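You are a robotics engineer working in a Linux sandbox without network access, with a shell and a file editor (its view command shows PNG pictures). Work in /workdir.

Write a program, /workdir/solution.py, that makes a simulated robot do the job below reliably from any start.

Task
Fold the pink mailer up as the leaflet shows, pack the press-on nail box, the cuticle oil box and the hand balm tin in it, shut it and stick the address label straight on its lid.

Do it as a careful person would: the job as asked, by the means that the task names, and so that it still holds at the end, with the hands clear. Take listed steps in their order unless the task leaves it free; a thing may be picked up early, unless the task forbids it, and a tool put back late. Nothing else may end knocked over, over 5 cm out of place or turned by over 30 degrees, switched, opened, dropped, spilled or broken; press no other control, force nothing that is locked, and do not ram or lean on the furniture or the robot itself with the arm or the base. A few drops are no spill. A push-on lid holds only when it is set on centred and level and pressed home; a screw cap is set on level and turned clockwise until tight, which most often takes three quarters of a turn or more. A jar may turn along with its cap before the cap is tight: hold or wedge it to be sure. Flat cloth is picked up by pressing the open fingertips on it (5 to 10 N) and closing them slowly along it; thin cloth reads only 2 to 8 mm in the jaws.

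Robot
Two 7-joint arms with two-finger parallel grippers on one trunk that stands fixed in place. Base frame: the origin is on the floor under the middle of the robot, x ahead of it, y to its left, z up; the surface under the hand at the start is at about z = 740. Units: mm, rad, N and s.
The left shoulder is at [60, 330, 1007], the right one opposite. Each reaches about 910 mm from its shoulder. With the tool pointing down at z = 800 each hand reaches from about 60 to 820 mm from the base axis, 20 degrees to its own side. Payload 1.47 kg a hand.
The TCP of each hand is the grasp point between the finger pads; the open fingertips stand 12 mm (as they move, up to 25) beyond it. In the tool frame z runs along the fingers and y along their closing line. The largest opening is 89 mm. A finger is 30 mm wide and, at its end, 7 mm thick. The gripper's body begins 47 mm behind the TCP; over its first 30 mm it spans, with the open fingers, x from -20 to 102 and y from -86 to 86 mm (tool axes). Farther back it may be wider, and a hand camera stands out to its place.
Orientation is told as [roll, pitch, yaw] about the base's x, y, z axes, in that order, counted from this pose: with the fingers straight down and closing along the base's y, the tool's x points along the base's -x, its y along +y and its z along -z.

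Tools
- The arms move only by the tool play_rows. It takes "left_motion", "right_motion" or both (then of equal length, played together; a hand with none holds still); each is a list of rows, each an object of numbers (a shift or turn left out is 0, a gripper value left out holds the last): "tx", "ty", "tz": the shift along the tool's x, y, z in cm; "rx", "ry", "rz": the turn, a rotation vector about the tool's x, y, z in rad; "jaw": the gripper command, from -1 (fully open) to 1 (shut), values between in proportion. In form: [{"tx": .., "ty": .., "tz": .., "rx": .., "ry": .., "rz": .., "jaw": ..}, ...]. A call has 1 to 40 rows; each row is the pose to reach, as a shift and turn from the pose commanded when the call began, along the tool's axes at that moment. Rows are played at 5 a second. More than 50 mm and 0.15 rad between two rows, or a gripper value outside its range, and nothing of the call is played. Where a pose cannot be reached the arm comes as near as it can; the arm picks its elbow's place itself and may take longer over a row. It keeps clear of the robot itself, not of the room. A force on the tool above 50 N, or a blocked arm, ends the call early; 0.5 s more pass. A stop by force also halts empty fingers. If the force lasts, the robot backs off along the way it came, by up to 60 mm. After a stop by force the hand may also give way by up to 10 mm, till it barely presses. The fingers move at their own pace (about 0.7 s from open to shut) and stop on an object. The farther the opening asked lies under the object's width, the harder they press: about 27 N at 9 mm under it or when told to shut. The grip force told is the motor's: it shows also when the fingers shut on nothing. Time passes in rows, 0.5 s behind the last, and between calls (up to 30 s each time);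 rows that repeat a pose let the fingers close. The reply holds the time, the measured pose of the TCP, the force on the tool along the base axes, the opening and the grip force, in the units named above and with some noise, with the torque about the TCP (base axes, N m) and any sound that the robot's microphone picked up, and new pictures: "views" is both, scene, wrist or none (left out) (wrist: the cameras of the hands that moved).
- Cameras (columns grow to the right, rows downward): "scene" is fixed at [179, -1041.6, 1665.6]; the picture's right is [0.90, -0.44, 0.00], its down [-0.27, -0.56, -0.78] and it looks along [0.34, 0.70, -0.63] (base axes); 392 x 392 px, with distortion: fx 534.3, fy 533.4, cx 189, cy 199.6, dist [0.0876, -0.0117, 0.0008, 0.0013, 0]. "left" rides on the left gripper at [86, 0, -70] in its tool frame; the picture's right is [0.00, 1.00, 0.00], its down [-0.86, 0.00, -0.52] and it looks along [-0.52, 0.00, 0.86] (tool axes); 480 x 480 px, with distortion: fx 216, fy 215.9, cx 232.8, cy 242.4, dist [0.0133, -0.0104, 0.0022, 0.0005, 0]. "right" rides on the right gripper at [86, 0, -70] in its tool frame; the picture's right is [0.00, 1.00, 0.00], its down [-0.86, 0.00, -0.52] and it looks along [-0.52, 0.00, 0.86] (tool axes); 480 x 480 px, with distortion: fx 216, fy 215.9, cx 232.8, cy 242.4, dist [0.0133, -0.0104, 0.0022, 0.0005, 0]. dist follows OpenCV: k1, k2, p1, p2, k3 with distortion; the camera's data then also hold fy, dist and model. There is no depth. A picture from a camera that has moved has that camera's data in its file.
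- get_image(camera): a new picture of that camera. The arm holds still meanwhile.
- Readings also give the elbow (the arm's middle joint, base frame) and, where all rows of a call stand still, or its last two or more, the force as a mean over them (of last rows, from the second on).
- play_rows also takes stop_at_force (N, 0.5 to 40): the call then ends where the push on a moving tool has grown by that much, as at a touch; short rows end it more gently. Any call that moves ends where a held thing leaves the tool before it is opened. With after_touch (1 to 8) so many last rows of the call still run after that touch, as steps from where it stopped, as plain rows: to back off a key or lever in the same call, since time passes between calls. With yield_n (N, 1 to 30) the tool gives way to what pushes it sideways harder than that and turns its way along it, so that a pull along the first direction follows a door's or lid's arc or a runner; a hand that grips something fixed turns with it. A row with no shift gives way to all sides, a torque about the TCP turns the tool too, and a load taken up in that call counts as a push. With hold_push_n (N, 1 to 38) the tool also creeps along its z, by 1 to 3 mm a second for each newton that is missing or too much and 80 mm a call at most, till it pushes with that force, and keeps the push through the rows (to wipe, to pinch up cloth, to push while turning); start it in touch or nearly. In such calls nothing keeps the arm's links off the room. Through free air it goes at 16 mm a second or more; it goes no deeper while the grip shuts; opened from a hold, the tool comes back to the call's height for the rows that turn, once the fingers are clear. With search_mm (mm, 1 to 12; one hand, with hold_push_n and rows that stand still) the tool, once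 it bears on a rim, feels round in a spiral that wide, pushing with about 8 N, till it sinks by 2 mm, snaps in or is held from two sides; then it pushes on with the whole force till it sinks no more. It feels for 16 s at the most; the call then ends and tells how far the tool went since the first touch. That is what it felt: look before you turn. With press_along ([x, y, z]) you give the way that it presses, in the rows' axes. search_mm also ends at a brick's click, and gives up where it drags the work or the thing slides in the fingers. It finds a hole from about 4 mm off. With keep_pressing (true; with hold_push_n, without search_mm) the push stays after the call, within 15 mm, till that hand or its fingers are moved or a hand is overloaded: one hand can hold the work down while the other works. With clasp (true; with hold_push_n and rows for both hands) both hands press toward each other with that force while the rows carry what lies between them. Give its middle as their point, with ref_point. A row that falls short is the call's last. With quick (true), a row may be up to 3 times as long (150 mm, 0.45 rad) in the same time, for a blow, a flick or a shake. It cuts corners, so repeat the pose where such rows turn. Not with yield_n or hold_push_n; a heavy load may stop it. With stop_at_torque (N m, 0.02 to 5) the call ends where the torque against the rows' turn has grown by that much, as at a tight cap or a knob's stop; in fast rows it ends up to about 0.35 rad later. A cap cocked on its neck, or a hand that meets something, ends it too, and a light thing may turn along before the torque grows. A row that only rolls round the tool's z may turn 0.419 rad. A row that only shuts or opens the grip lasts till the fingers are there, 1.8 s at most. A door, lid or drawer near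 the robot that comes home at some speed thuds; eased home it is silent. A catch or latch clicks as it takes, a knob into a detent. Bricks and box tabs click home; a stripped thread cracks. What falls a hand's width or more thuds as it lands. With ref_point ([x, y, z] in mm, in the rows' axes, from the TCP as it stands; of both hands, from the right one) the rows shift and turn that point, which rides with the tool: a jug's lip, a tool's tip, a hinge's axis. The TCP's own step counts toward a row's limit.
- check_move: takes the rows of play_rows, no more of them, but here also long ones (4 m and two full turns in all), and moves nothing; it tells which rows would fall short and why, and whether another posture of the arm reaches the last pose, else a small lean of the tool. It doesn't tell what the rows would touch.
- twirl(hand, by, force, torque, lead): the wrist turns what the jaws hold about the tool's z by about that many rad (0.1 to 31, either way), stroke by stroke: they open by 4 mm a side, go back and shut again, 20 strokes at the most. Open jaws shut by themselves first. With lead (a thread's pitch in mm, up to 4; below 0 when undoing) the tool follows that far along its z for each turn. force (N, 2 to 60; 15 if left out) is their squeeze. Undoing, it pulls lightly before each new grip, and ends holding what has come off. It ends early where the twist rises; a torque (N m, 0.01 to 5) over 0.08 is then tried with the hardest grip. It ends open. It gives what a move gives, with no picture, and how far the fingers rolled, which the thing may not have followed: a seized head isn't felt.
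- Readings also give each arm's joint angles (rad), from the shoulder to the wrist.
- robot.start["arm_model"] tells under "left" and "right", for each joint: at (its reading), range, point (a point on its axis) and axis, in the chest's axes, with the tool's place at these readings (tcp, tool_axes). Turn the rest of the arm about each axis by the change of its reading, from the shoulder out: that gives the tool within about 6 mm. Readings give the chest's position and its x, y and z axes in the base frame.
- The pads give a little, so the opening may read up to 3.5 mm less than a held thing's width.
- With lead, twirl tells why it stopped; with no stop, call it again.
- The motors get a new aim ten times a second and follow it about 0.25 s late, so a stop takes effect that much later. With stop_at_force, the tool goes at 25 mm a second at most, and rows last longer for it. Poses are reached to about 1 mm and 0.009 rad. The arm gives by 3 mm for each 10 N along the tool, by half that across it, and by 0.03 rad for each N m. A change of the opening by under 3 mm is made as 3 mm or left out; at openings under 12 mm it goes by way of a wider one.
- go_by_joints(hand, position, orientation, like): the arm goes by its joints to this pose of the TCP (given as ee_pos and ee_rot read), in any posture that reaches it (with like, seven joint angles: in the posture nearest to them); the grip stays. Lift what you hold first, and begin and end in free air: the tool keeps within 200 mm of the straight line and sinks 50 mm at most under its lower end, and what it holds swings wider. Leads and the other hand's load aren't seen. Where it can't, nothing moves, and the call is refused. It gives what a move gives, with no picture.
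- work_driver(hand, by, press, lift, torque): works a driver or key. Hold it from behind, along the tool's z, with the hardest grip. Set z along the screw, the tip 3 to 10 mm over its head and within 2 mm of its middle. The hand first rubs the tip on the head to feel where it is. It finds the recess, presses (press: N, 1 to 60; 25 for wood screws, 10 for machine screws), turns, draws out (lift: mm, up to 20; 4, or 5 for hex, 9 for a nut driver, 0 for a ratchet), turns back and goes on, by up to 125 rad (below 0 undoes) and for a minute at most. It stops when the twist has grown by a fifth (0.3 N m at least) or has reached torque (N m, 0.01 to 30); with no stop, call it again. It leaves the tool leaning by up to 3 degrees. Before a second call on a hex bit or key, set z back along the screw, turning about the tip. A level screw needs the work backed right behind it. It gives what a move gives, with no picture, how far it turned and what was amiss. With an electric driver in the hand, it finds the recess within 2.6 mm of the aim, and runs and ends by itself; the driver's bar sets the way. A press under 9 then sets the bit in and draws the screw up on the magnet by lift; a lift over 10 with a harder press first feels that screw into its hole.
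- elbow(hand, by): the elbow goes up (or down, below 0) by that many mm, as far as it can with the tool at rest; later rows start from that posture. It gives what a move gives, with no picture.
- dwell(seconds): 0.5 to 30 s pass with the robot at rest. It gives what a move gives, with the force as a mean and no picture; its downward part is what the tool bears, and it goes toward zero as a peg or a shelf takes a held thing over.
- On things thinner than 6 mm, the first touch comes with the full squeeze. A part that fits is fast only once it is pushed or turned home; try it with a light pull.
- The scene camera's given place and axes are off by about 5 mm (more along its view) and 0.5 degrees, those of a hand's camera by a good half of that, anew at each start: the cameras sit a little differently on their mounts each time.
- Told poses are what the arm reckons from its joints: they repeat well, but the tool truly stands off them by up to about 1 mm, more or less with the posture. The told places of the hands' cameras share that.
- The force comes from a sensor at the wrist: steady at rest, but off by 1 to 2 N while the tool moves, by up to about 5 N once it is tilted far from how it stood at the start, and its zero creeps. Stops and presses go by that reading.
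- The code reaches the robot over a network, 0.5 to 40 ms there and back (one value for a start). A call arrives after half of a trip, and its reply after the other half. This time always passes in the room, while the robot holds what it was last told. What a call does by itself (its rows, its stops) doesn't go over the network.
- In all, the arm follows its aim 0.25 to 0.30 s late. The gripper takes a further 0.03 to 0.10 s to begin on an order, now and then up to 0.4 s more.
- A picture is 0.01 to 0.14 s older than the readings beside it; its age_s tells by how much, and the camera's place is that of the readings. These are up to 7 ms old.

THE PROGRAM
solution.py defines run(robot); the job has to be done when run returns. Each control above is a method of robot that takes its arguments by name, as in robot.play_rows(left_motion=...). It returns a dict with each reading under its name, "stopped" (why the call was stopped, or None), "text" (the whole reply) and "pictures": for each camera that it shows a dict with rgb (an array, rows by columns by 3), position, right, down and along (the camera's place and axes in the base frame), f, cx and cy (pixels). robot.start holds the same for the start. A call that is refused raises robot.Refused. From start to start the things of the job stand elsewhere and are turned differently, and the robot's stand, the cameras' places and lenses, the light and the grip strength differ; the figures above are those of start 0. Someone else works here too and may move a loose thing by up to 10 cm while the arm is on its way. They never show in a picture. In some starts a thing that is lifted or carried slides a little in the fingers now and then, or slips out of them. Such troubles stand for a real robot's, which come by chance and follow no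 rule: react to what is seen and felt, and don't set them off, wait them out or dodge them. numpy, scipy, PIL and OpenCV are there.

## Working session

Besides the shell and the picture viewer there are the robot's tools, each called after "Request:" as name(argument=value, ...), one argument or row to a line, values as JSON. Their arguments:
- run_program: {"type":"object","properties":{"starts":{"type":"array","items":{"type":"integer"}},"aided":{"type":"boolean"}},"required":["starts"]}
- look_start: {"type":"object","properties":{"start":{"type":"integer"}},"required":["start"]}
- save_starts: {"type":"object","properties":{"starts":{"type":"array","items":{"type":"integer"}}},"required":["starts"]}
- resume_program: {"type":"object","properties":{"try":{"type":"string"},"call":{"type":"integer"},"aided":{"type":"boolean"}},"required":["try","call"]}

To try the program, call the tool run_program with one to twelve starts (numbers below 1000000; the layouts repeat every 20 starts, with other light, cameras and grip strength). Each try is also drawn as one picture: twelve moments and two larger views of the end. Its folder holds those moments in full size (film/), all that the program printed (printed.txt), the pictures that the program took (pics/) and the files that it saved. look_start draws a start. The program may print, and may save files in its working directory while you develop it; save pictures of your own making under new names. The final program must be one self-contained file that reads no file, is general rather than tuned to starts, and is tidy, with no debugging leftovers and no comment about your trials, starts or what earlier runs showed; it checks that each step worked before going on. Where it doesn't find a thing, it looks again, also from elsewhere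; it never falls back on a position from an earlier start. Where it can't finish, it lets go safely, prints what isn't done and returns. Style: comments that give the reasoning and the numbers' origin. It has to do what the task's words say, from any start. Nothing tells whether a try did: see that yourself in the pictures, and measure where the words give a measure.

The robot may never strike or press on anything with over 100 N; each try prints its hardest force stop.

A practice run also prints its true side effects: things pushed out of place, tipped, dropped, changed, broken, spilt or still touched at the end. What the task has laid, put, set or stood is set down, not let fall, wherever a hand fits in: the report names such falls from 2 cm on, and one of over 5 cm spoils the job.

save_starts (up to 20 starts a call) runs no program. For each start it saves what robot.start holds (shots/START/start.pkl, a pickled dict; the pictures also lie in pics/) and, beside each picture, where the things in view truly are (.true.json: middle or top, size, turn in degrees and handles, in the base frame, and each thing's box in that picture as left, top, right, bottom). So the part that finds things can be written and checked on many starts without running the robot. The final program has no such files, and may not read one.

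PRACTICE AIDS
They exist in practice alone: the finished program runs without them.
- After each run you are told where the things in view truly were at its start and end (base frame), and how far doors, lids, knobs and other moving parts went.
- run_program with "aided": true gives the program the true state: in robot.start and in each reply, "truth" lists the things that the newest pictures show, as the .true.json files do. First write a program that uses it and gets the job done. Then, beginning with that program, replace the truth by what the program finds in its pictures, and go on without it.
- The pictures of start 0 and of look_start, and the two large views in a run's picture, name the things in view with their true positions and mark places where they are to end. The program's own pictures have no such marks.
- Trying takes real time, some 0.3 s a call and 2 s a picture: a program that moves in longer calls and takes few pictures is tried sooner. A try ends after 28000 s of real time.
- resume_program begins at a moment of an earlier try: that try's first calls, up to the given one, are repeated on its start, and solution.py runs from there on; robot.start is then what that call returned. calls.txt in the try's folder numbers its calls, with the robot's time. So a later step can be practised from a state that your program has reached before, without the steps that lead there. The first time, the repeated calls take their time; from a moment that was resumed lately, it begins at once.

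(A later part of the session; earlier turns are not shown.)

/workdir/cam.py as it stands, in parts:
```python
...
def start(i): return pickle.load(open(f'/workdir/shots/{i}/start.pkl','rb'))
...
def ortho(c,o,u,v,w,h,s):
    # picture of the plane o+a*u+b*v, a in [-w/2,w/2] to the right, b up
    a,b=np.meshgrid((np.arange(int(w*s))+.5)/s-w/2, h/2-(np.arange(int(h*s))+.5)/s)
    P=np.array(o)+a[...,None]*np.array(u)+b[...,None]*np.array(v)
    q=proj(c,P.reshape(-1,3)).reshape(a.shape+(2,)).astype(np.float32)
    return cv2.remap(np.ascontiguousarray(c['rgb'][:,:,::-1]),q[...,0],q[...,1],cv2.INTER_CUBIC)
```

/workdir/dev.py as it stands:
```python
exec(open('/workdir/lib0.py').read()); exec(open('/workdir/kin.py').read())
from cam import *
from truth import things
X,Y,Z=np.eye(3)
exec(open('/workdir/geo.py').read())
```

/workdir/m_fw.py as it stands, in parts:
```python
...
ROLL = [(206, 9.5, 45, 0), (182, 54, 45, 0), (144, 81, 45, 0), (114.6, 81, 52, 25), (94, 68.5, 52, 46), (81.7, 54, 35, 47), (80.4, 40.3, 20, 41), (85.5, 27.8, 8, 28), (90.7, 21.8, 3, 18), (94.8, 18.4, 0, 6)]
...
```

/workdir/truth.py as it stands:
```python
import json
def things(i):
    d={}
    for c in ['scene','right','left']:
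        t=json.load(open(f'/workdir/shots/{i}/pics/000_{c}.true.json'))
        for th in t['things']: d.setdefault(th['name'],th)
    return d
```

Request:
resume_program(
  try="022_start0",
  call=31,
  aided=true,
)

```text
start 0: the program ran to its end; ended at 103 s after 18 calls; force stops 0; side effects: none; picture: runs/025_start0/film.png
truly, at the start (base frame, mm): pink mailer middle [543.0, -113.0, 741.0], turned -74.0 degrees; press-on nail box middle [511.0, 213.0, 748.0], turned -100.0 degrees; pink mailer inside top [546.0, -112.0, 743.0], turned -74.0 degrees; cuticle oil box middle [623.0, 210.0, 750.0], turned 48.0 degrees; hand balm tin middle [696.0, 126.0, 749.0], turned -86.0 degrees; address label middle [532.0, -436.0, 815.0], turned -99.0 degrees; pink mailer right outer wall middle [579.0, -236.0, 741.0], turned to -0.0 degrees (shut 90.0, open 0.0); pink mailer right front ear middle [493.0, -254.0, 741.0], turned to -0.0 degrees (shut 90.0, open 0.0); pink mailer right wall top middle [588.0, -267.0, 741.0], turned to 0.0 degrees (shut 90.0, open 0.0); pink mailer right inner wall middle [597.0, -298.0, 741.0], turned to 0.0 degrees (shut 90.0, open 0.0); pink mailer right back ear middle [660.0, -205.0, 741.0], turned to 0.0 degrees (shut 90.0, open 0.0); pink mailer front wall middle [458.0, -138.0, 741.0], turned to 0.0 degrees (shut 90.0, open 0.0); label feeder middle [583.0, -443.0, 777.0], turned -99.0 degrees; pink mailer back wall middle [628.0, -88.0, 741.0], turned to -0.0 degrees (shut 90.0, open 0.0); pink mailer left inner wall middle [488.0, 72.0, 741.0], turned to 0.0 degrees (shut 90.0, open 0.0); pink mailer left wall top middle [497.0, 41.0, 741.0], turned to 0.0 degrees (shut 90.0, open 0.0)
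truly, at the end (base frame, mm): pink mailer middle [472.0, -122.0, 742.0], turned -84.0 degrees; press-on nail box middle [511.0, 213.0, 748.0], turned -100.0 degrees; pink mailer inside top [476.0, -121.0, 743.0], turned -84.0 degrees; cuticle oil box middle [623.0, 210.0, 750.0], turned 48.0 degrees; hand balm tin middle [696.0, 126.0, 749.0], turned -86.0 degrees; address label middle [532.0, -436.0, 815.0], turned -99.0 degrees; pink mailer front wall middle [413.0, -128.0, 771.0], turned to 89.3 degrees (shut 90.0, open 0.0); pink mailer left wall top middle [461.0, -27.0, 801.0], turned to 80.9 degrees (shut 90.0, open 0.0); pink mailer right front ear middle [425.0, -249.0, 770.0], turned to -2.1 degrees (shut 90.0, open 0.0); pink mailer left inner wall middle [462.0, -31.0, 773.0], turned to 98.4 degrees (shut 90.0, open 0.0); pink mailer left front ear middle [428.0, -31.0, 770.0], turned to 89.5 degrees (shut 90.0, open 0.0); pink mailer left outer wall middle [461.0, -24.0, 771.0], turned to 89.6 degrees (shut 90.0, open 0.0); pink mailer right outer wall middle [485.0, -249.0, 742.0], turned to 0.4 degrees (shut 90.0, open 0.0); pink mailer right wall top middle [489.0, -282.0, 742.0], turned to 0.0 degrees (shut 90.0, open 0.0); pink mailer left back ear middle [545.0, 8.0, 742.0], turned to 1.3 degrees (shut 90.0, open 0.0); pink mailer back wall middle [560.0, -112.0, 741.0], turned to 0.0 degrees (shut 90.0, open 0.0)
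truly, parts that move: pink mailer right outer wall turns from 90 (shut) to 0 (open) degrees: -0 at the start, -0 to 0.4 on the way, 0.4 at the end; pink mailer right front ear turns from 90 (shut) to 0 (open) degrees: -0 at the start, -2.1 to -0 on the way, -2.1 at the end; pink mailer right wall top turns from 90 (shut) to 0 (open) degrees: 0 at the start, 0 to 0 on the way, 0 at the end; pink mailer right inner wall turns from 90 (shut) to 0 (open) degrees: 0 at the start, 0 to 0 on the way, -0 at the end; pink mailer right back ear turns from 90 (shut) to 0 (open) degrees: 0 at the start, 0 to 0 on the way, 0 at the end; pink mailer front wall turns from 90 (shut) to 0 (open) degrees: 0 at the start, 0 to 89.4 on the way, 89.3 at the end; pink mailer back wall turns from 90 (shut) to 0 (open) degrees: -0 at the start, -0 to -0 on the way, 0 at the end; pink mailer left inner wall turns from 90 (shut) to 0 (open) degrees: 0 at the start, 0 to 109.4 on the way, 98.4 at the end
start t=74 (471 -122 742 -84 0) FW=89 LFE=90 LIW=12 LOW=90 LWT=100 RFE=-2 FL [ 0.1 -2.4  2.3] FR [ 0.1 -0.8  3.3] w 40.3 2.9
   ! stopped in row 3 (left hand): the held thing left the tool; the commanded pose is now the measured one
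pinch t=81 (472 -123 741 -84 0) FW=89 LFE=90 LIW=79 LOW=89 LWT=86 RFE=-2 FL [-0.2  1.2  6.5] FR [ 0.6 -3.1 -1.1] w 21.1 2.9
pinch t=83 (472 -123 741 -84 0) FW=89 LFE=90 LIW=81 LOW=89 LWT=85 RFE=-2 FL [-0.2  1.4  6.3] FR [ 0.4 -3.2 -0.6] w 20.8 2.9
open t=84 (471 -121 742 -84 0) FW=89 LFE=89 LIW=75 LOW=89 LWT=88 RFE=-2 FL [ 0.4 -1.6 -0.3] FR [-0.4  1.1  0.6] w 36.0 3.2
pinch t=86 (472 -122 742 -84 0) FW=89 LFE=90 LIW=109 LOW=90 LWT=71 RFE=-2 FL [-0.6  0.2  2.7] FR [ 0.4 -0.9 -0.6] w 9.1 2.9
pinch t=88 (472 -122 742 -84 0) FW=89 LFE=90 LIW=109 LOW=90 LWT=71 RFE=-2 FL [-0.5  1.4  3.9] FR [ 0.5 -0.9 -0.2] w 9.1 2.9
open t=90 (472 -122 742 -84 0) FW=89 LFE=90 LIW=101 LOW=90 LWT=78 RFE=-2 FL [-0.1 -0.1  0. ] FR [0.3 0.1 0.2] w 36.0 2.9
pinch t=92 (472 -122 742 -84 0) FW=89 LFE=90 LIW=101 LOW=90 LWT=80 RFE=-2 FL [-0.2  0.5 -0.1] FR [ 0.3 -0.4 -0.1] w 9.1 2.9
pinch t=93 (472 -122 742 -84 0) FW=89 LFE=90 LIW=101 LOW=90 LWT=80 RFE=-2 FL [-0.1  0.5 -0.1] FR [ 0.2 -0.6 -0.1] w 9.1 2.9
open t=95 (472 -122 742 -84 0) FW=89 LFE=90 LIW=99 LOW=90 LWT=80 RFE=-2 FL [0.1 0.  0.1] FR [0.2 0.  0.1] w 36.5 3.2
   ! heard: click, click
pinch t=97 (472 -122 742 -84 0) FW=89 LFE=90 LIW=100 LOW=90 LWT=81 RFE=-2 FL [-0.3  0.2 -0.2] FR [ 0.1 -0.3  0.1] w 9.1 3.2
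pinch t=98 (472 -122 742 -84 0) FW=89 LFE=90 LIW=100 LOW=90 LWT=81 RFE=-2 FL [-0.2  0.1  0.1] FR [ 0.1 -0.4  0.2] w 9.1 3.2
open t=100 (472 -122 742 -84 0) FW=89 LFE=90 LIW=98 LOW=90 LWT=81 RFE=-2 FL [ 0.1 -0.3 -0.1] FR [ 0.2 -0.1  0.1] w 36.5 3.2
off t=101 (472 -122 742 -84 0) FW=89 LFE=90 LIW=98 LOW=90 LWT=81 RFE=-2 FL [0.3 0.  0.3] FR [ 0.4 -0.3  0.2] w 36.5 2.9
fw free t=103 (472 -122 742 -84 0) FW=89 LFE=90 LIW=98 LOW=90 LWT=81 RFE=-2 FL [0.  0.1 0.2] FR [ 0.2 -0.4  0.1] w 36.5 49.9
```

```bash
cd /workdir
cat > edges.py <<'E'
exec(open('/workdir/dev.py').read())
EE={}
for i in range(20):
    s=start(i); d=things(i); m=d['pink mailer']; best=[]
    for cam in ('left','right'):
        c=dict(s['pictures'][cam]); o=ortho(c,(380,c['position'][1],740),(0,-1,0),(1,0,0),500,240,1.0).astype(float)
        lab=cv2.cvtColor(o.astype(np.uint8),cv2.COLOR_BGR2LAB).astype(float); valid=o.sum(2)>0
        g=np.where(valid[3:]&valid[:-3],lab[:-3,:,2]-lab[3:,:,2],0); p=g.mean(1); k=p.argmax(); best.append((p[k],500-(k+2)))
    EE[i]=max(best)[1]
    f=d.get('label feeder'); n=d.get('press-on nail box')
    print(i,'E',[(round(a),b) for a,b in best],'m',m['centre'][:2],m['yaw'],'feeder rel',f and (f['centre'][0]-EE[i],f['centre'][1]-m['centre'][1]),'nail rel',n and (n['centre'][0]-EE[i],n['centre'][1]-m['centre'][1]))
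json.dump({k:int(v) for k,v in EE.items()},open('edges.json','w'))
E
python3 edges.py | sed 's/np.int64//g; s/np.float64//g; s/\.0//g'
```

```text
0 E [(7, (380)), (10, (381))] m [543, -113] -74 feeder rel ((202), -330) nail rel ((130), 326)
1 E [(6, (425)), (5, (421))] m [591, -167] -109 feeder rel None nail rel ((148), 343)
2 E [(7, (329)), (9, (328))] m [489, -63] -96 feeder rel ((203), -324) nail rel ((140), 321)
3 E [(9, (383)), (4, (368))] m [553, 11] -81 feeder rel None nail rel ((133), 349)
4 E [(8, (377)), (7, (379))] m [552, -115] -78 feeder rel None nail rel ((167), 258)
5 E [(8, (378)), (6, (383))] m [541, 91] -83 feeder rel ((263), -333) nail rel ((134), 332)
6 E [(6, (372)), (8, (380))] m [550, -32] -98 feeder rel ((209), -313) nail rel ((136), 291)
7 E [(6, (322)), (10, (330))] m [506, 24] -70 feeder rel ((252), -314) nail rel ((113), 316)
8 E [(9, (333)), (6, (330))] m [502, -87] -93 feeder rel None nail rel ((136), 298)
9 E [(6, (377)), (4, (372))] m [556, -98] -97 feeder rel None nail rel ((131), 299)
10 E [(6, (420)), (11, (429))] m [592, -117] -112 feeder rel ((277), -321) nail rel ((159), 293)
11 E [(5, (377)), (5, (375))] m [566, -60] -103 feeder rel ((214), -335) nail rel ((131), 279)
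12 E [(10, (324)), (12, (327))] m [487, -73] -73 feeder rel None nail rel ((188), 272)
13 E [(2, (365)), (6, (380))] m [567, 63] -85 feeder rel ((212), -299) nail rel ((116), 311)
14 E [(6, (376)), (6, (383))] m [558, 16] -91 feeder rel None nail rel ((117), 310)
15 E [(6, (368)), (7, (378))] m [562, -9] -59 feeder rel ((228), -290) nail rel ((141), 313)
16 E [(12, (333)), (14, (330))] m [496, 41] -95 feeder rel ((237), -283) nail rel ((132), 303)
17 E [(5, (372)), (7, (380))] m [560, 21] -110 feeder rel ((271), -316) nail rel ((119), 318)
18 E [(8, (329)), (9, (334))] m [488, 1] -76 feeder rel ((199), -342) nail rel ((141), 315)
19 E [(1, (327)), (5, (327))] m [507, -167] -57 feeder rel ((206), -279) nail rel ((124), 345)
```

```bash
cd /workdir && ls
```

```text
cam.py
dev.py
edges.json
edges.py
geo.py
kin.py
lib0.py
m_exp.py
m_exp_full.py
m_fw.py
m_survey.py
mont.py
pics
pr.sh
runs
shots
side2d.py
solution.py
start0
truth.py
v
```

```bash
cd /workdir && cat lib0.py m_fw.py m_exp_full.py
```

```text
import numpy as np, cv2, json, pickle
from scipy.spatial.transform import Rotation as Rot
np.set_printoptions(precision=1, suppress=True, linewidth=160)
R0 = np.diag([-1.0, 1.0, -1.0])
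def rot(axis, deg):
    a = np.array(axis, float); return Rot.from_rotvec(a / np.linalg.norm(a) * np.radians(deg)).as_matrix()
def rpy2R(r): return Rot.from_euler('xyz', r).as_matrix() @ R0
def R2rpy(R): return Rot.from_matrix(R @ R0.T).as_euler('xyz')
def jaw_of(w): return float(np.clip(1 - 2 * w / 89.0, -1, 1))
class Bot:
    def __init__(s, robot):
        s.r = robot; s.last = robot.start
        s.cmd = {h: s.meas(h) for h in ('left', 'right')}
    def meas(s, h): return np.array(s.last[h + '_ee_pos'], float), rpy2R(s.last[h + '_ee_rot'])
    def force(s, h): return np.array(s.last[h + '_force'], float)
    def play(s, paths, **kw):
        """paths: hand -> list of (p, R, width or None), one per row"""
        paths = s.split(paths)
        n = len(next(iter(paths.values())))
        for i in range(0, n, 40):
            args = {}
            for h, path in paths.items():
                p0, Q0 = s.cmd[h]; rows = []
                for p, Q, w in path[i:i + 40]:
                    t = Q0.T @ (p - p0) / 10; rv = Rot.from_matrix(Q0.T @ Q).as_rotvec()
                    row = dict(zip(('tx', 'ty', 'tz', 'rx', 'ry', 'rz'), map(float, np.r_[t, rv])))
                    if w is not None: row['jaw'] = jaw_of(w)
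                    rows.append(row)
                args[h + '_motion'] = rows
            k = dict(kw)
            if i + 40 < n: k.pop('views', None)
            s.last = s.r.play_rows(**args, **k)
            for h, path in paths.items():
                s.cmd[h] = s.meas(h) if s.last['stopped'] or 'short by' in s.last['text'] else path[i:i + 40][-1][:2]
            for h in ('left', 'right'):
                if np.linalg.norm(s.force(h)) < 3 and np.linalg.norm(s.meas(h)[0] - s.cmd[h][0]) > 2.5: s.cmd[h] = s.meas(h)
            with open('log.txt', 'a') as f:
                f.write('t=%.1f %s rows=%d %s\n' % (s.last['time'], list(paths), len(rows), [l for l in s.last['text'].split('\n') if not l.startswith(('time', 'left_', 'right_', 'chest'))]))
                for h in ('left', 'right'):
                    p, Q = s.meas(h); pc, Qc = s.cmd[h]
                    f.write('    %s p %s err %s rerr %s F %s q %s\n' % (h, p, p - pc, np.degrees(Rot.from_matrix(Q @ Qc.T).as_rotvec()), s.force(h), np.degrees(s.last[h + '_joint angles']).round(0)))
            if short(s.last) and 'changed by as much as was asked' not in short(s.last): print('   !', short(s.last))
            if s.last['stopped']: break
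        return s.last
    def split(s, paths):
        out = {h: [] for h in paths}; prev = {h: s.cmd[h] for h in paths}
        for i in range(len(next(iter(paths.values())))):
            rv = {h: Rot.from_matrix(prev[h][1].T @ paths[h][i][1]).as_rotvec() for h in paths}
            n = max(max(1, int(np.ceil(max(np.linalg.norm(paths[h][i][0] - prev[h][0]) / 48, np.linalg.norm(rv[h]) / 0.145)))) for h in paths)
            for h in paths:
                p, Q, w = paths[h][i]; p0, Q0 = prev[h][:2]
                out[h] += [(p0 + (p - p0) * (k + 1) / n, Q0 @ Rot.from_rotvec(rv[h] * (k + 1) / n).as_matrix(), w) for k in range(n)]
                prev[h] = paths[h][i]
        return out
    def go(s, left=None, right=None, step=40, turn=0.13, n=1, **kw):
        goals = {h: g for h, g in (('left', left), ('right', right)) if g is not None}
        for h, g in goals.items():
            p0, Q0 = s.cmd[h]
            Q = Q0 if g[1] is None else g[1]
            n = max(n, int(np.ceil(np.linalg.norm(np.array(g[0]) - p0) / step)), int(np.ceil(Rot.from_matrix(Q0.T @ Q).magnitude() / turn)))
        paths = {}
        for h, g in goals.items():
            p0, Q0 = s.cmd[h]; Q = Q0 if g[1] is None else g[1]
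            rv = Rot.from_matrix(Q0.T @ Q).as_rotvec()
            w = g[2] if len(g) > 2 else None
            paths[h] = [(p0 + (np.array(g[0], float) - p0) * (i + 1) / n, Q0 @ Rot.from_rotvec(rv * (i + 1) / n).as_matrix(), w) for i in range(n)]
        return s.play(paths, **kw)
    def press(s, h, n, d=(0, 0, -1), rows=6, keep=True):
        p, Q = s.cmd[h]
        s.last = s.r.play_rows(**{h + '_motion': [{}] * rows}, hold_push_n=n, press_along=list(map(float, Q.T @ np.array(d, float))), keep_pressing=keep)
        if short(s.last): print('   !', short(s.last))
        s.cmd[h] = s.meas(h)
    def rep(s, tag='', hands=('left', 'right')):
        for h in hands:
            p, Q = s.meas(h); pc, Qc = s.cmd[h]
            print(tag, h, 't=%.1f' % s.last['time'], 'p', p, 'err', p - pc, 'rerr', np.degrees(Rot.from_matrix(Q @ Qc.T).as_rotvec()), 'F', s.force(h), 'w', s.last[h + '_grip_width'], 'q', np.degrees(s.last[h + '_joint angles']).round(0))
X, Y, Z = np.eye(3)
def tipz(w): return 25.0 - 58.8 + np.sqrt(58.8 ** 2 - (w / 2 - 8) ** 2)
def short(r):
    ls = [l for l in r['text'].split('\n') if not l.startswith(('time', 'left_', 'right_', 'chest', 'left joints allow', 'right joints allow', 'stops so far'))]
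    return ' | '.join(l[:170] for l in ls)
def angles(r):
    return ' '.join('%s=%.0f' % (''.join(w[0] for w in t['name'].split()[2:]).upper(), t['now']) for t in sorted(r.get('truth', []), key=lambda t: t['name']) if 'now' in t)
PIV = {'right outer wall': (98.2, 0), 'left outer wall': (-98.2, 0), 'front wall': (0, -59), 'back wall': (0, 59)}
def truth_frame(r):
    d = {t['name']: t for t in r['truth']}
    m = d['pink mailer']; a = np.radians(m['yaw']); c = np.array(m['centre'][:2] + [740.0])
    return c, rot(Z, m['yaw'])
def unit(a): a = np.array(a, float); return a / np.linalg.norm(a)
def aim(z, x):
    z = unit(z); x = unit(np.array(x, float) - z * (z @ np.array(x, float))); return np.c_[x, np.cross(z, x), z]
def swing_twist(h, Q):
    z = Q[:, 2]; ax = np.cross(-Z, z); s = np.linalg.norm(ax)
    sw = ax / s * np.arctan2(s, -z[2]) if s > 1e-9 else np.zeros(3)
    T = Rot.from_rotvec(-sw).as_matrix() @ Q @ R0.T; yaw = np.degrees(np.arctan2(T[1, 0], T[0, 0]))
    lo = -25 if h == 'left' else -300
    return sw, (yaw - lo) % 360 + lo
def T(tip, Q, w, off=(0, 0)):
    return np.array(tip, float) - Q @ np.array([off[0], off[1], tipz(w)]), Q, w
def fly(b, step=45, **goals):
    kw = {k: goals.pop(k) for k in list(goals) if k not in ('left', 'right')}
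    st = {}; n = 1
    for h, g in goals.items():
        p0, Q0 = b.cmd[h]; s0, y0 = swing_twist(h, Q0); s1, y1 = swing_twist(h, g[1]); st[h] = p0, s0, y0, s1, y1
        n = max(n, int(np.ceil(np.linalg.norm(g[0] - p0) / step)), int(np.ceil(np.hypot(np.linalg.norm(s1 - s0), np.radians(y1 - y0)) / 0.135)))
    paths = {}
    for h, g in goals.items():
        p0, s0, y0, s1, y1 = st[h]
        paths[h] = [(p0 + (g[0] - p0) * t, Rot.from_rotvec(s0 + (s1 - s0) * t).as_matrix() @ rot(Z, y0 + (y1 - y0) * t) @ R0, g[2]) for t in np.arange(1, n + 1) / n]
    return b.play(paths, **kw)
def up(g, d): return (g[0] + (Z * d if np.isscalar(d) else d),) + tuple(g[1:])
def back(g, d): return (g[0] - g[1][:, 2] * d,) + tuple(g[1:])
def wide(g, w): return (g[0], g[1], w)
class Fr:
    def __init__(s, c, M): s.c, s.M = np.array(c, float), M
    def __call__(s, g): return (s.c + s.M @ g[0], s.M @ g[1], g[2])
    def pt(s, *p): return s.c + s.M @ np.array(p, float)
def state(b, tag=''):
    r = b.last; d = {t['name']: t for t in r['truth']}; m = d.get('pink mailer')
    print(tag, 't=%.0f' % r['time'], m and '(%d %d %d %d %d)' % (*m['centre'], m['yaw'], m['tilt']), ' '.join(a for a in angles(r).split() if abs(int(a.split('=')[1])) > 1), 'FL', b.force('left'), 'FR', b.force('right'), 'w', r['left_grip_width'], r['right_grip_width'])
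def chk(b, h, poses):
    p0, Q0 = b.cmd[h]; rows = []
    for p, Q, w in poses:
        rows.append(dict(zip(('tx', 'ty', 'tz', 'rx', 'ry', 'rz'), map(float, np.r_[Q0.T @ (p - p0) / 10, Rot.from_matrix(Q0.T @ Q).as_rotvec()]))))
    return b.r.check_move(**{h + '_motion': rows})
def fwgrip(th, u=-40, r=29, roll=0, w=0, side=-1):
    d = np.array([0, -np.cos(np.radians(th)), np.sin(np.radians(th))])
    Q = aim(-(d * np.cos(np.radians(roll)) + side * X * np.sin(np.radians(roll))), side * X)
    return (np.array([u, -59, 1.3]) + d * r - Q[:, 2] * 24.4, Q, w)
def cs(a): return np.cos(np.radians(a)), np.sin(np.radians(a))
def lerp_rows(keys, n):
    keys = np.array(keys, float); out = [keys[0]]
    for a, b in zip(keys, keys[1:]): out += [a + (b - a) * (i + 1) / n for i in range(n)]
    return out
def earpose(e, s, f, w=26, r=34, lean=0):
    c, sn = cs(e); h = 1.3 + max(15 * abs(sn) + 6 * abs(c), 8 * abs(sn) + 12.6 * abs(c))
    return T([s * (94.8 + r * c + h * sn), f * (59 - r * sn + h * c), w], aim(-Z, s * X), 0)
ROLL = [(206, 9.5, 45, 0), (182, 54, 45, 0), (144, 81, 45, 0), (114.6, 81, 52, 25), (94, 68.5, 52, 46), (81.7, 54, 35, 47), (80.4, 40.3, 20, 41), (85.5, 27.8, 8, 28), (90.7, 21.8, 3, 18), (94.8, 18.4, 0, 6)]
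def sidepose(k, s, v=-20):
    u, w, lam, op = k
    return T([s * u, v, w], aim([-s * cs(lam)[1], 0, -cs(lam)[0]], -Y), op)
def prep(b):
    E = 381
    F = Fr(*truth_frame(b.last))
    Q = aim(-Z, -Y)
    fly(b, left=(np.array([430, 250, 950.]), rot(Z, 270) @ R0, 89), right=up(F(T([0, 30, 3], Q, 70)), 60))
    b.go(right=F(T([0, 30, 5], Q, 70)))
    b.press('right', 15, keep=False)
    p, Qr = b.cmd['right']; tgt = np.array([E + 70 + 30, F.c[1], p[2]])
    b.go(right=(tgt, rot(Z, -7) @ R0), step=8, hold_push_n=15); b.cmd['right'] = b.meas('right')
    g = up(b.cmd['right'], 30)
    b.go(right=g); b.go(right=g, views='scene')
    return Fr(*truth_frame(b.last))
def fwfork(th, lean, w, side, u=40, roll=25, depth=28):
    """edge of FW (at angle th) lies on the lower pad, depth behind the tip; tool at angle lean"""
    Q = fwgrip(lean, roll=roll, side=side)[1]; c, s = cs(th); cl, sl = cs(lean)
    edge = np.array([side * u, -59 - 58.6 * c, 1.3 + 58.6 * s]); d = np.array([0, -cl, sl]); n = np.array([0, sl, cl])
    tip = edge - d * depth + n * max(0, w / 2 - 1.3)
    return tip - Q[:, 2] * tipz(w), Q, w
def moved(g, F, D):
    """pose g (base frame) carried by the rigid motion D=(R, pivot, shift) given in frame F"""
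    R, piv, sh = D; Rw = F.M @ R @ F.M.T; c = F.pt(*piv)
    return c + Rw @ (g[0] - c) + F.M @ np.array(sh, float), Rw @ g[1], 0
def run(robot):
    b = Bot(robot); F = prep(b); s = -1; work, hold = 'left', 'right'
    Qh = aim(rot(Y, 25 * s) @ -Z, s * X)
    G = lambda th, lean=None, w=0: F(fwfork(th, th if lean is None else lean, w, -s))
    fly(b, **{work: up(F(T([60 * s, -10, 3], Qh, 0)), 40), hold: up(G(90, 90, 34), 80)})
    b.go(**{work: F(T([60 * s, -10, 9], Qh, 0)), hold: up(back(G(0, 40, 34), 50), -4)}); b.press(work, 20)
    b.go(**{hold: up(G(0, 40, 34), -4)}); state(b, 'before')
    b.play({hold: [G(t, 40, 34) for t in range(0, 41, 5)]}); state(b, 'carried')
    b.play({hold: [G(40, 40, w) for w in (26, 18, 10, 0, 0, 0)]}); state(b, 'gripped')
    b.play({hold: [G(t) for t in range(45, 91, 5)]}); state(b, 'up')
    b.go(**{work: up(b.cmd[work], 100)})
    b.play({hold: [G(t) for t in list(range(95, 150, 5)) + [148] * 3]}); state(b, 'over')
    b.play({hold: [G(t) for t in list(range(145, 89, -5))]}, views='scene'); state(b, 'at 90')
    b.play({hold: [G(90, 90, 0)[:2] + (14,)] * 5 + [G(90)] * 5}); state(b, 'regrip')
    F = Fr(*truth_frame(b.last)); g0 = b.cmd[hold]
    H = lambda a, w: moved(g0, F, (rot(-X, a - 90), (0, -59, 1.3), (0, 0, w)))
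    fly(b, **{work: up(F(earpose(-10, s, -1)), 70)}); b.go(**{work: F(earpose(-20, s, -1))})
    b.play({work: [F(earpose(e, s, -1)) for e in list(range(0, 161, 10)) + list(range(160, 59, -20))]}); b.go(**{work: up(b.cmd[work], 70)}); state(b, 'ear rest')
    fly(b, **{work: F(sidepose((206, 60, 35, 0), s, -95)), hold: H(68, 52)}); state(b, 'lifted')
    b.go(**{work: F(sidepose((202, 8, 35, 0), s, -95))}); b.go(**{work: F(sidepose((202, 8, 35, 0), s, -25))}, views='wrist'); state(b, 'under')
    b.go(**{hold: H(90, -1.5)}, n=5); state(b, 'lowered')
    for k0, k1 in zip([(202, 8, 35, 0)] + ROLL[1:], ROLL[1:]):
        b.play({work: [F(sidepose(k, s)) for k in lerp_rows([k0, k1], 4)[1:]]}, views='wrist'); state(b, str(k1))
    b.play({work: [F(sidepose((94.8, 18.4, 0, w), s)) for w in (0, 0, 0, 0)]}); state(b, 'pinched')
    b.play({work: [F(sidepose((94.8, 18.4, 0, w), s)) for w in (30, 30, 30, 30)]})
    b.go(**{work: up(b.cmd[work], 80)}, views='both'); state(b, 'off')
    b.play({hold: [b.cmd[hold] + (50,)] * 6}, views='both'); state(b, 'fw free')
```

```bash
cd /workdir && cat geo.py kin.py cam.py truth.py dev.py mont.py pr.sh; ls runs; ls start0/pics; cat start0/pics/000_scene.json
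```

```text
# offline collision model, all in the mailer frame (u,v,w), table top w=0
TH=2.6
def H(axis,pt,deg):
    R=rot(axis,deg); pt=np.array(pt,float); A=np.eye(4); A[:3,:3]=R; A[:3,3]=pt-R@pt; return A
def panels(a):
    g=lambda k:a.get(k,0); h=TH/2; out={}
    out['base']=(np.eye(4),[(-98.2,-59),(98.2,-59),(98.2,59),(-98.2,59)])
    F=H(-X,(0,-59,h),g('FW')); Bk=H(X,(0,59,h),g('BW')); Ld=Bk@H(X,(0,118,h),g('L')); Tk=Ld@H(X,(0,232,h),g('TF'))
    out['FW']=(F,[(-94.8,-117.6),(94.8,-117.6),(94.8,-59),(-94.8,-59)])
    out['BW']=(Bk,[(-94.8,59),(94.8,59),(94.8,118),(-94.8,118)])
    out['L']=(Ld,[(-87.5,118),(87.5,118),(87.5,232),(-87.5,232)])
    out['TF']=(Tk,[(-82,232),(82,232),(82,268),(77,279),(66,284),(-66,284),(-77,279),(-82,268)])
    for s,n in ((1,'R'),(-1,'L')):
        m=lambda P:[(s*u,v) for u,v in P]
        O=H(-s*Y,(s*98.2,0,h),g(n+'OW')); Tp=O@H(-s*Y,(s*157.3,0,h),g(n+'WT')); I=Tp@H(-s*Y,(s*164.1,0,h),g(n+'IW'))
        out[n+'OW']=(O,m([(98.2,-59),(157.3,-59),(157.3,59),(98.2,59)]))
        out[n+'WT']=(Tp,m([(157.3,-55.5),(164.1,-55.5),(164.1,55.5),(157.3,55.5)]))
        out[n+'IW']=(I,m([(164.1,-55.5),(219.5,-52.5),(219.5,52.5),(164.1,55.5)]))
        ear=[(94.8,61.2),(146,61.2),(149,64),(149,99.5),(124,113),(94.8,115.5)]
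        out[n+'FE']=(F@H(-s*Y,(s*94.8,0,h),g(n+'FE')),m([(u,-v) for u,v in ear]))
        out[n+'BE']=(Bk@H(-s*Y,(s*94.8,0,h),g(n+'BE')),m(ear))
        out[n+'LW']=(Ld@H(-s*Y,(s*87.5,0,h),g(n+'LW')),m([(87.5,120),(100,124),(114,134),(126,149),(135,168),(135,207),(87.5,224)]))
    return out
def hand_boxes(w):
    t=tipz(w); B=[]
    def box(n,lo,hi,R=np.eye(3)): lo,hi=np.array(lo,float),np.array(hi,float); B.append((n,(lo+hi)/2,np.abs(hi-lo)/2,R))
    def bar(n,a,b,hx,hy):
        a,b=np.array([0,*a],float),np.array([0,*b],float); d=b-a; L=np.linalg.norm(d); d/=L
        B.append((n,(a+b)/2,np.array([hx,hy,L/2]),np.c_[X,np.cross(d,X),d]))
    for s,n in ((1,'+'),(-1,'-')):
        y=w/2
        box('pad'+n,(-15,s*y,t-38),(15,s*(y+6),t)); box('rib'+n,(-8,s*(y+6),t-42),(8,s*(y+12.6),t-7.5))
        bar('link'+n,(s*(y+8),t-41),(s*(y+24),t-59),13,6); bar('knuckle'+n,(s*(y+20),t-58),(s*(y+44-w*0.08),t-68),10,7)
        bar('inner'+n,(s*(y+9),t-44),(s*18,-55),13,6); bar('outer'+n,(s*(y+42-w*0.08),t-68),(s*40,-95),8,7)
    box('palm',(-22,-50,-47),(22,50,-65)); box('body',(-30,-54,-65),(30,54,-150)); box('wrist',(-42,-42,-150),(42,42,-290))
    box('xbox',(-58,-20,-80),(-28,20,-130)); box('cam',(66,-16,-52),(106,16,-92)); box('camarm',(30,-6,-80),(80,6,-125))
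    return B
def box_pts(c,h,R,step=5):
    g=[np.linspace(-x,x,max(2,int(2*x/step)+2)) for x in h]
    P=np.stack(np.meshgrid(*g,indexing='ij'),-1).reshape(-1,3)
    P=P[(np.abs(np.abs(P)-h)<1e-6).any(1)]
    return P@R.T+c
_hp={}
def hand_pts(w):
    k=round(w)
    if k not in _hp:
        Ps=[];ns=[]
        for n,c,h,R in hand_boxes(k):
            P=box_pts(c,h,R,2.5 if n[:3] in('pad','rib') else 5 if h.max()<30 else 9); Ps.append(P); ns+=[n]*len(P)
        _hp[k]=(np.vstack(Ps),np.array(ns))
    return _hp[k]
def sd_box(P,c,h,R):
    d=np.abs((P-c)@R)-h; return np.linalg.norm(np.maximum(d,0),axis=1)+np.minimum(d.max(1),0)
def sd_panel(P,A,poly):
    q=(P-A[:3,3])@A[:3,:3]; poly=np.array(poly,float); e=np.roll(poly,-1,0)-poly; n=np.c_[e[:,1],-e[:,0]]; n/=np.linalg.norm(n,axis=1)[:,None]
    if ((poly.mean(0)-poly[0])@n[0])>0: n=-n
    d=np.c_[(q[:,:2]@n.T-(poly*n).sum(1)).max(1),np.abs(q[:,2]-TH/2)-TH/2]
    return np.linalg.norm(np.maximum(d,0),axis=1)+np.minimum(d.max(1),0)
def clear(pose,a=None,other=None,edge=-1e4,within=8,base=np.eye(4)):
    p,Q,w=pose; P,ns=hand_pts(w); P=P@Q.T+p; res=[]
    def add(n,d):
        i=d.argmin()
        if d[i]<(within if n!='hand' else 40): res.append((round(float(d[i]),1),n,str(ns[i])))
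    add('table',sd_box(P,np.array([0,edge+1e4,-15]),np.array([1e4,1e4,15]),np.eye(3)) if edge>-1e4 else P[:,2])
    if a is not None:
        for n,(A,poly) in panels(a).items(): add(n,sd_panel(P,base@A,poly))
    if other is not None:
        p2,Q2,w2=other; add('hand',np.min([sd_box(P,Q2@c+p2,h,Q2@R) for n,c,h,R in hand_boxes(w2)],0))
    return ' '.join('%s/%s:%s'%(n,k,d) for d,n,k in sorted(res))
def draw(a,poses,views=((-70,25),(-20,25)),s=1.1,size=520,edge=None,ctr=(0,20,70),base=np.eye(4)):
    faces=[]
    for n,(A,poly) in panels(a).items():
        A=base@A; faces.append((np.array([[u,v,TH/2] for u,v in poly])@A[:3,:3].T+A[:3,3],(190,170,250)))
    for k,(p,Q,w) in enumerate(poses):
        for n,c,h,R in hand_boxes(w):
            for ax in range(3):
                for sg in(-1,1):
                    i,j=[x for x in range(3) if x!=ax]; F=np.zeros((4,3)); F[:,ax]=sg*h[ax]; F[:,i]=np.array([-1,1,1,-1])*h[i]; F[:,j]=np.array([-1,-1,1,1])*h[j]
                    faces.append(((F@R.T+c)@Q.T+p,(90,90,90) if n not in('palm','body','wrist') else [(240,220,200),(200,240,210)][k%2]))
    out=[]
    for az,el in views:
        d=np.array([np.cos(np.radians(az))*np.cos(np.radians(el)),np.sin(np.radians(az))*np.cos(np.radians(el)),np.sin(np.radians(el))]); r=np.cross(Z,d); r/=np.linalg.norm(r); up=np.cross(d,r)
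        im=np.full((size,size,3),255,np.uint8); zb=np.full((size,size),-1e9); yy,xx=np.mgrid[:size,:size]
        for F,col in faces:
            F=F-ctr; q=np.c_[F@r*s+size/2,size/2-F@up*s]; z=F@d; m=np.zeros((size,size),np.uint8); cv2.fillPoly(m,[q.round().astype(np.int32)],1); cv2.polylines(m,[q.round().astype(np.int32)],True,2)
            k=np.linalg.lstsq(np.c_[q,np.ones(len(q))],z,rcond=None)[0]; zz=np.clip(k[0]*xx+k[1]*yy+k[2],z.min(),z.max())+(m==2)*1.0; vis=(m>0)&(zz>zb); zb[vis]=zz[vis]; im[vis]=col; im[vis&(m==2)]=0
        out.append(im)
    return np.hstack(out)
class Arm:
    def __init__(s, start, h):
        m = start['arm_model'][h]
        C = np.array(start['chest axes'], float); c = np.array(start['chest position'], float)
        s.q0 = np.array(m['at']); s.lim = np.array(m['range'])
        s.pt = np.array(m['point']) @ C + c
        s.ax = np.array(m['axis']) @ C; s.ax /= np.linalg.norm(s.ax, axis=1)[:, None]
        s.tcp = np.array(m['tcp']) @ C + c
        s.R = Rot.from_matrix((np.array(m['tool_axes']) @ C).T).as_matrix()
        s.Kx = np.array([[[0, -a[2], a[1]], [a[2], 0, -a[0]], [-a[1], a[0], 0]] for a in s.ax]); s.K2 = s.Kx @ s.Kx
    def fk(s, q):
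        d = q - s.q0
        E = np.eye(3) + np.sin(d)[:, None, None] * s.Kx + (1 - np.cos(d))[:, None, None] * s.K2
        R = np.eye(3); t = np.zeros(3); P = np.zeros((7, 3)); A = np.zeros((7, 3))
        for i in range(7):
            P[i] = R @ s.pt[i] + t; A[i] = R @ s.ax[i]
            R = R @ E[i]; t = P[i] - R @ s.pt[i]
        return R @ s.tcp + t, R @ s.R, P, A
    def ik(s, p, Q, q, margin=0.05, it=60):
        q = np.array(q, float); lo, hi = s.lim[:, 0] + margin, s.lim[:, 1] - margin
        for k in range(it):
            p1, Q1, P, A = s.fk(q)
            e = np.r_[(p - p1) / 300, cv2.Rodrigues(Q @ Q1.T)[0].ravel()]
            if np.abs(e).max() < 3e-4: return q, True
            J = np.vstack([np.cross(A, p1 - P).T / 300, A.T])
            free = np.ones(7)
            for _ in range(3):
                Jf = J * free
                dq = Jf.T @ np.linalg.solve(Jf @ Jf.T + 2e-3 * np.eye(6), e)
                out = ((q + dq < lo) & (dq < 0) & (q < lo + 1e-3)) | ((q + dq > hi) & (dq > 0) & (q > hi - 1e-3))
                if not out.any(): break
                free[out] = 0
            q = np.clip(q + dq * min(1, 0.3 / (np.abs(dq).max() + 1e-9)), lo, hi)
        return q, False
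import numpy as np, cv2, json, pickle
def K(c): return np.array([[c['f'],0,c['cx']],[0,c.get('fy',c['f']),c['cy']],[0,0,1.0]])
def Rc(c): return np.array([c['right'],c['down'],c['along']],float)
def rays(c,px):
    px=np.asarray(px,float).reshape(-1,1,2)
    n=cv2.undistortPoints(px,K(c),np.array(c['dist'],float)).reshape(-1,2)
    return np.c_[n,np.ones(len(n))]@Rc(c)
def onplane(c,px,z):
    d=rays(c,px); p=np.array(c['position'],float)
    return p+d*((z-p[2])/d[:,2])[:,None]
def proj(c,P):
    q=(np.asarray(P,float).reshape(-1,3)-np.array(c['position']))@Rc(c).T
    x=q[:,0]/q[:,2]; y=q[:,1]/q[:,2]; k1,k2,p1,p2,k3=c['dist']
    r2=x*x+y*y; g=1+k1*r2+k2*r2*r2+k3*r2**3
    xd=x*g+2*p1*x*y+p2*(r2+2*x*x); yd=y*g+p1*(r2+2*y*y)+2*p2*x*y
    return np.c_[c['f']*xd+c['cx'],c.get('fy',c['f'])*yd+c['cy']]
def load(path):
    c=json.load(open(path.replace('.png','.json'))); c['rgb']=cv2.imread(path)[:,:,::-1].copy(); return c
def start(i): return pickle.load(open(f'/workdir/shots/{i}/start.pkl','rb'))
def tri(cs,pxs):
    A=np.zeros((3,3)); b=np.zeros(3)
    for c,px in zip(cs,pxs):
        d=rays(c,px)[0]; d/=np.linalg.norm(d); M=np.eye(3)-np.outer(d,d); A+=M; b+=M@np.array(c['position'])
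    return np.linalg.solve(A,b)
def ortho(c,o,u,v,w,h,s):
    # picture of the plane o+a*u+b*v, a in [-w/2,w/2] to the right, b up
    a,b=np.meshgrid((np.arange(int(w*s))+.5)/s-w/2, h/2-(np.arange(int(h*s))+.5)/s)
    P=np.array(o)+a[...,None]*np.array(u)+b[...,None]*np.array(v)
    q=proj(c,P.reshape(-1,3)).reshape(a.shape+(2,)).astype(np.float32)
    return cv2.remap(np.ascontiguousarray(c['rgb'][:,:,::-1]),q[...,0],q[...,1],cv2.INTER_CUBIC)
import json
def things(i):
    d={}
    for c in ['scene','right','left']:
        t=json.load(open(f'/workdir/shots/{i}/pics/000_{c}.true.json'))
        for th in t['things']: d.setdefault(th['name'],th)
    return d
exec(open('/workdir/lib0.py').read()); exec(open('/workdir/kin.py').read())
from cam import *
from truth import things
X,Y,Z=np.eye(3)
exec(open('/workdir/geo.py').read())
import sys,glob,cv2,numpy as np,os
# mont.py run cam size idx...   (idx: picture numbers, or 'last:N')
run=sorted(glob.glob('/workdir/runs/%s*'%sys.argv[1]))[-1] if sys.argv[1]!='-' else sorted(glob.glob('/workdir/runs/*'))[-1]
cams=sys.argv[2].split(','); S=int(sys.argv[3])
fs=sorted(f for f in glob.glob(run+'/pics/*.png') if any(f.endswith(c+'.png') for c in cams))
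a=sys.argv[4:]
if a and a[0].startswith('last'): fs=fs[-int(a[0][5:]):]
elif a: fs=[f for f in fs if int(os.path.basename(f)[:3]) in map(int,a)]
ims=[cv2.resize(cv2.imread(f),(S,S),interpolation=cv2.INTER_AREA if S<400 else cv2.INTER_CUBIC) for f in fs]
for im,f in zip(ims,fs): cv2.putText(im,os.path.basename(f)[:-4],(5,15),0,0.5,(0,255,255),1)
n=min(len(ims),max(1,1280//S))
while len(ims)%n: ims.append(ims[0]*0)
cv2.imwrite('/workdir/v/a.png',np.vstack([np.hstack(ims[i:i+n]) for i in range(0,len(ims),n)])); print(run,[os.path.basename(f) for f in fs])
#!/bin/bash
d=$(ls -d /workdir/runs/${1:-}* | tail -1); cut -c1-${3:-260} $d/printed.txt | sed -n "${2:-1,200}p"
002_start0
003_start0
004_start0
005_start0
006_start0
007_start0
008_start0
009_start0
010_start0
011_start0
012_start0
013_start0
014_start0
015_start0
016_start0
017_start0
018_start0
019_start0
020_start0
021_start0
022_start0
023_start0
024_start0
025_start0
000_left.json
000_left.png
000_right.json
000_right.png
000_scene.json
000_scene.png
{"position": [179.0, -1041.6, 1665.6], "right": [0.8997, -0.4364, 0.0], "down": [-0.273, -0.5627, -0.7803], "along": [0.3405, 0.702, -0.6255], "f": 534.3, "cx": 189.0, "cy": 199.6, "fy": 533.4, "dist": [0.0876, -0.0117, 0.0008, 0.0013, 0], "model": "radial", "age_s": 0.084}
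```

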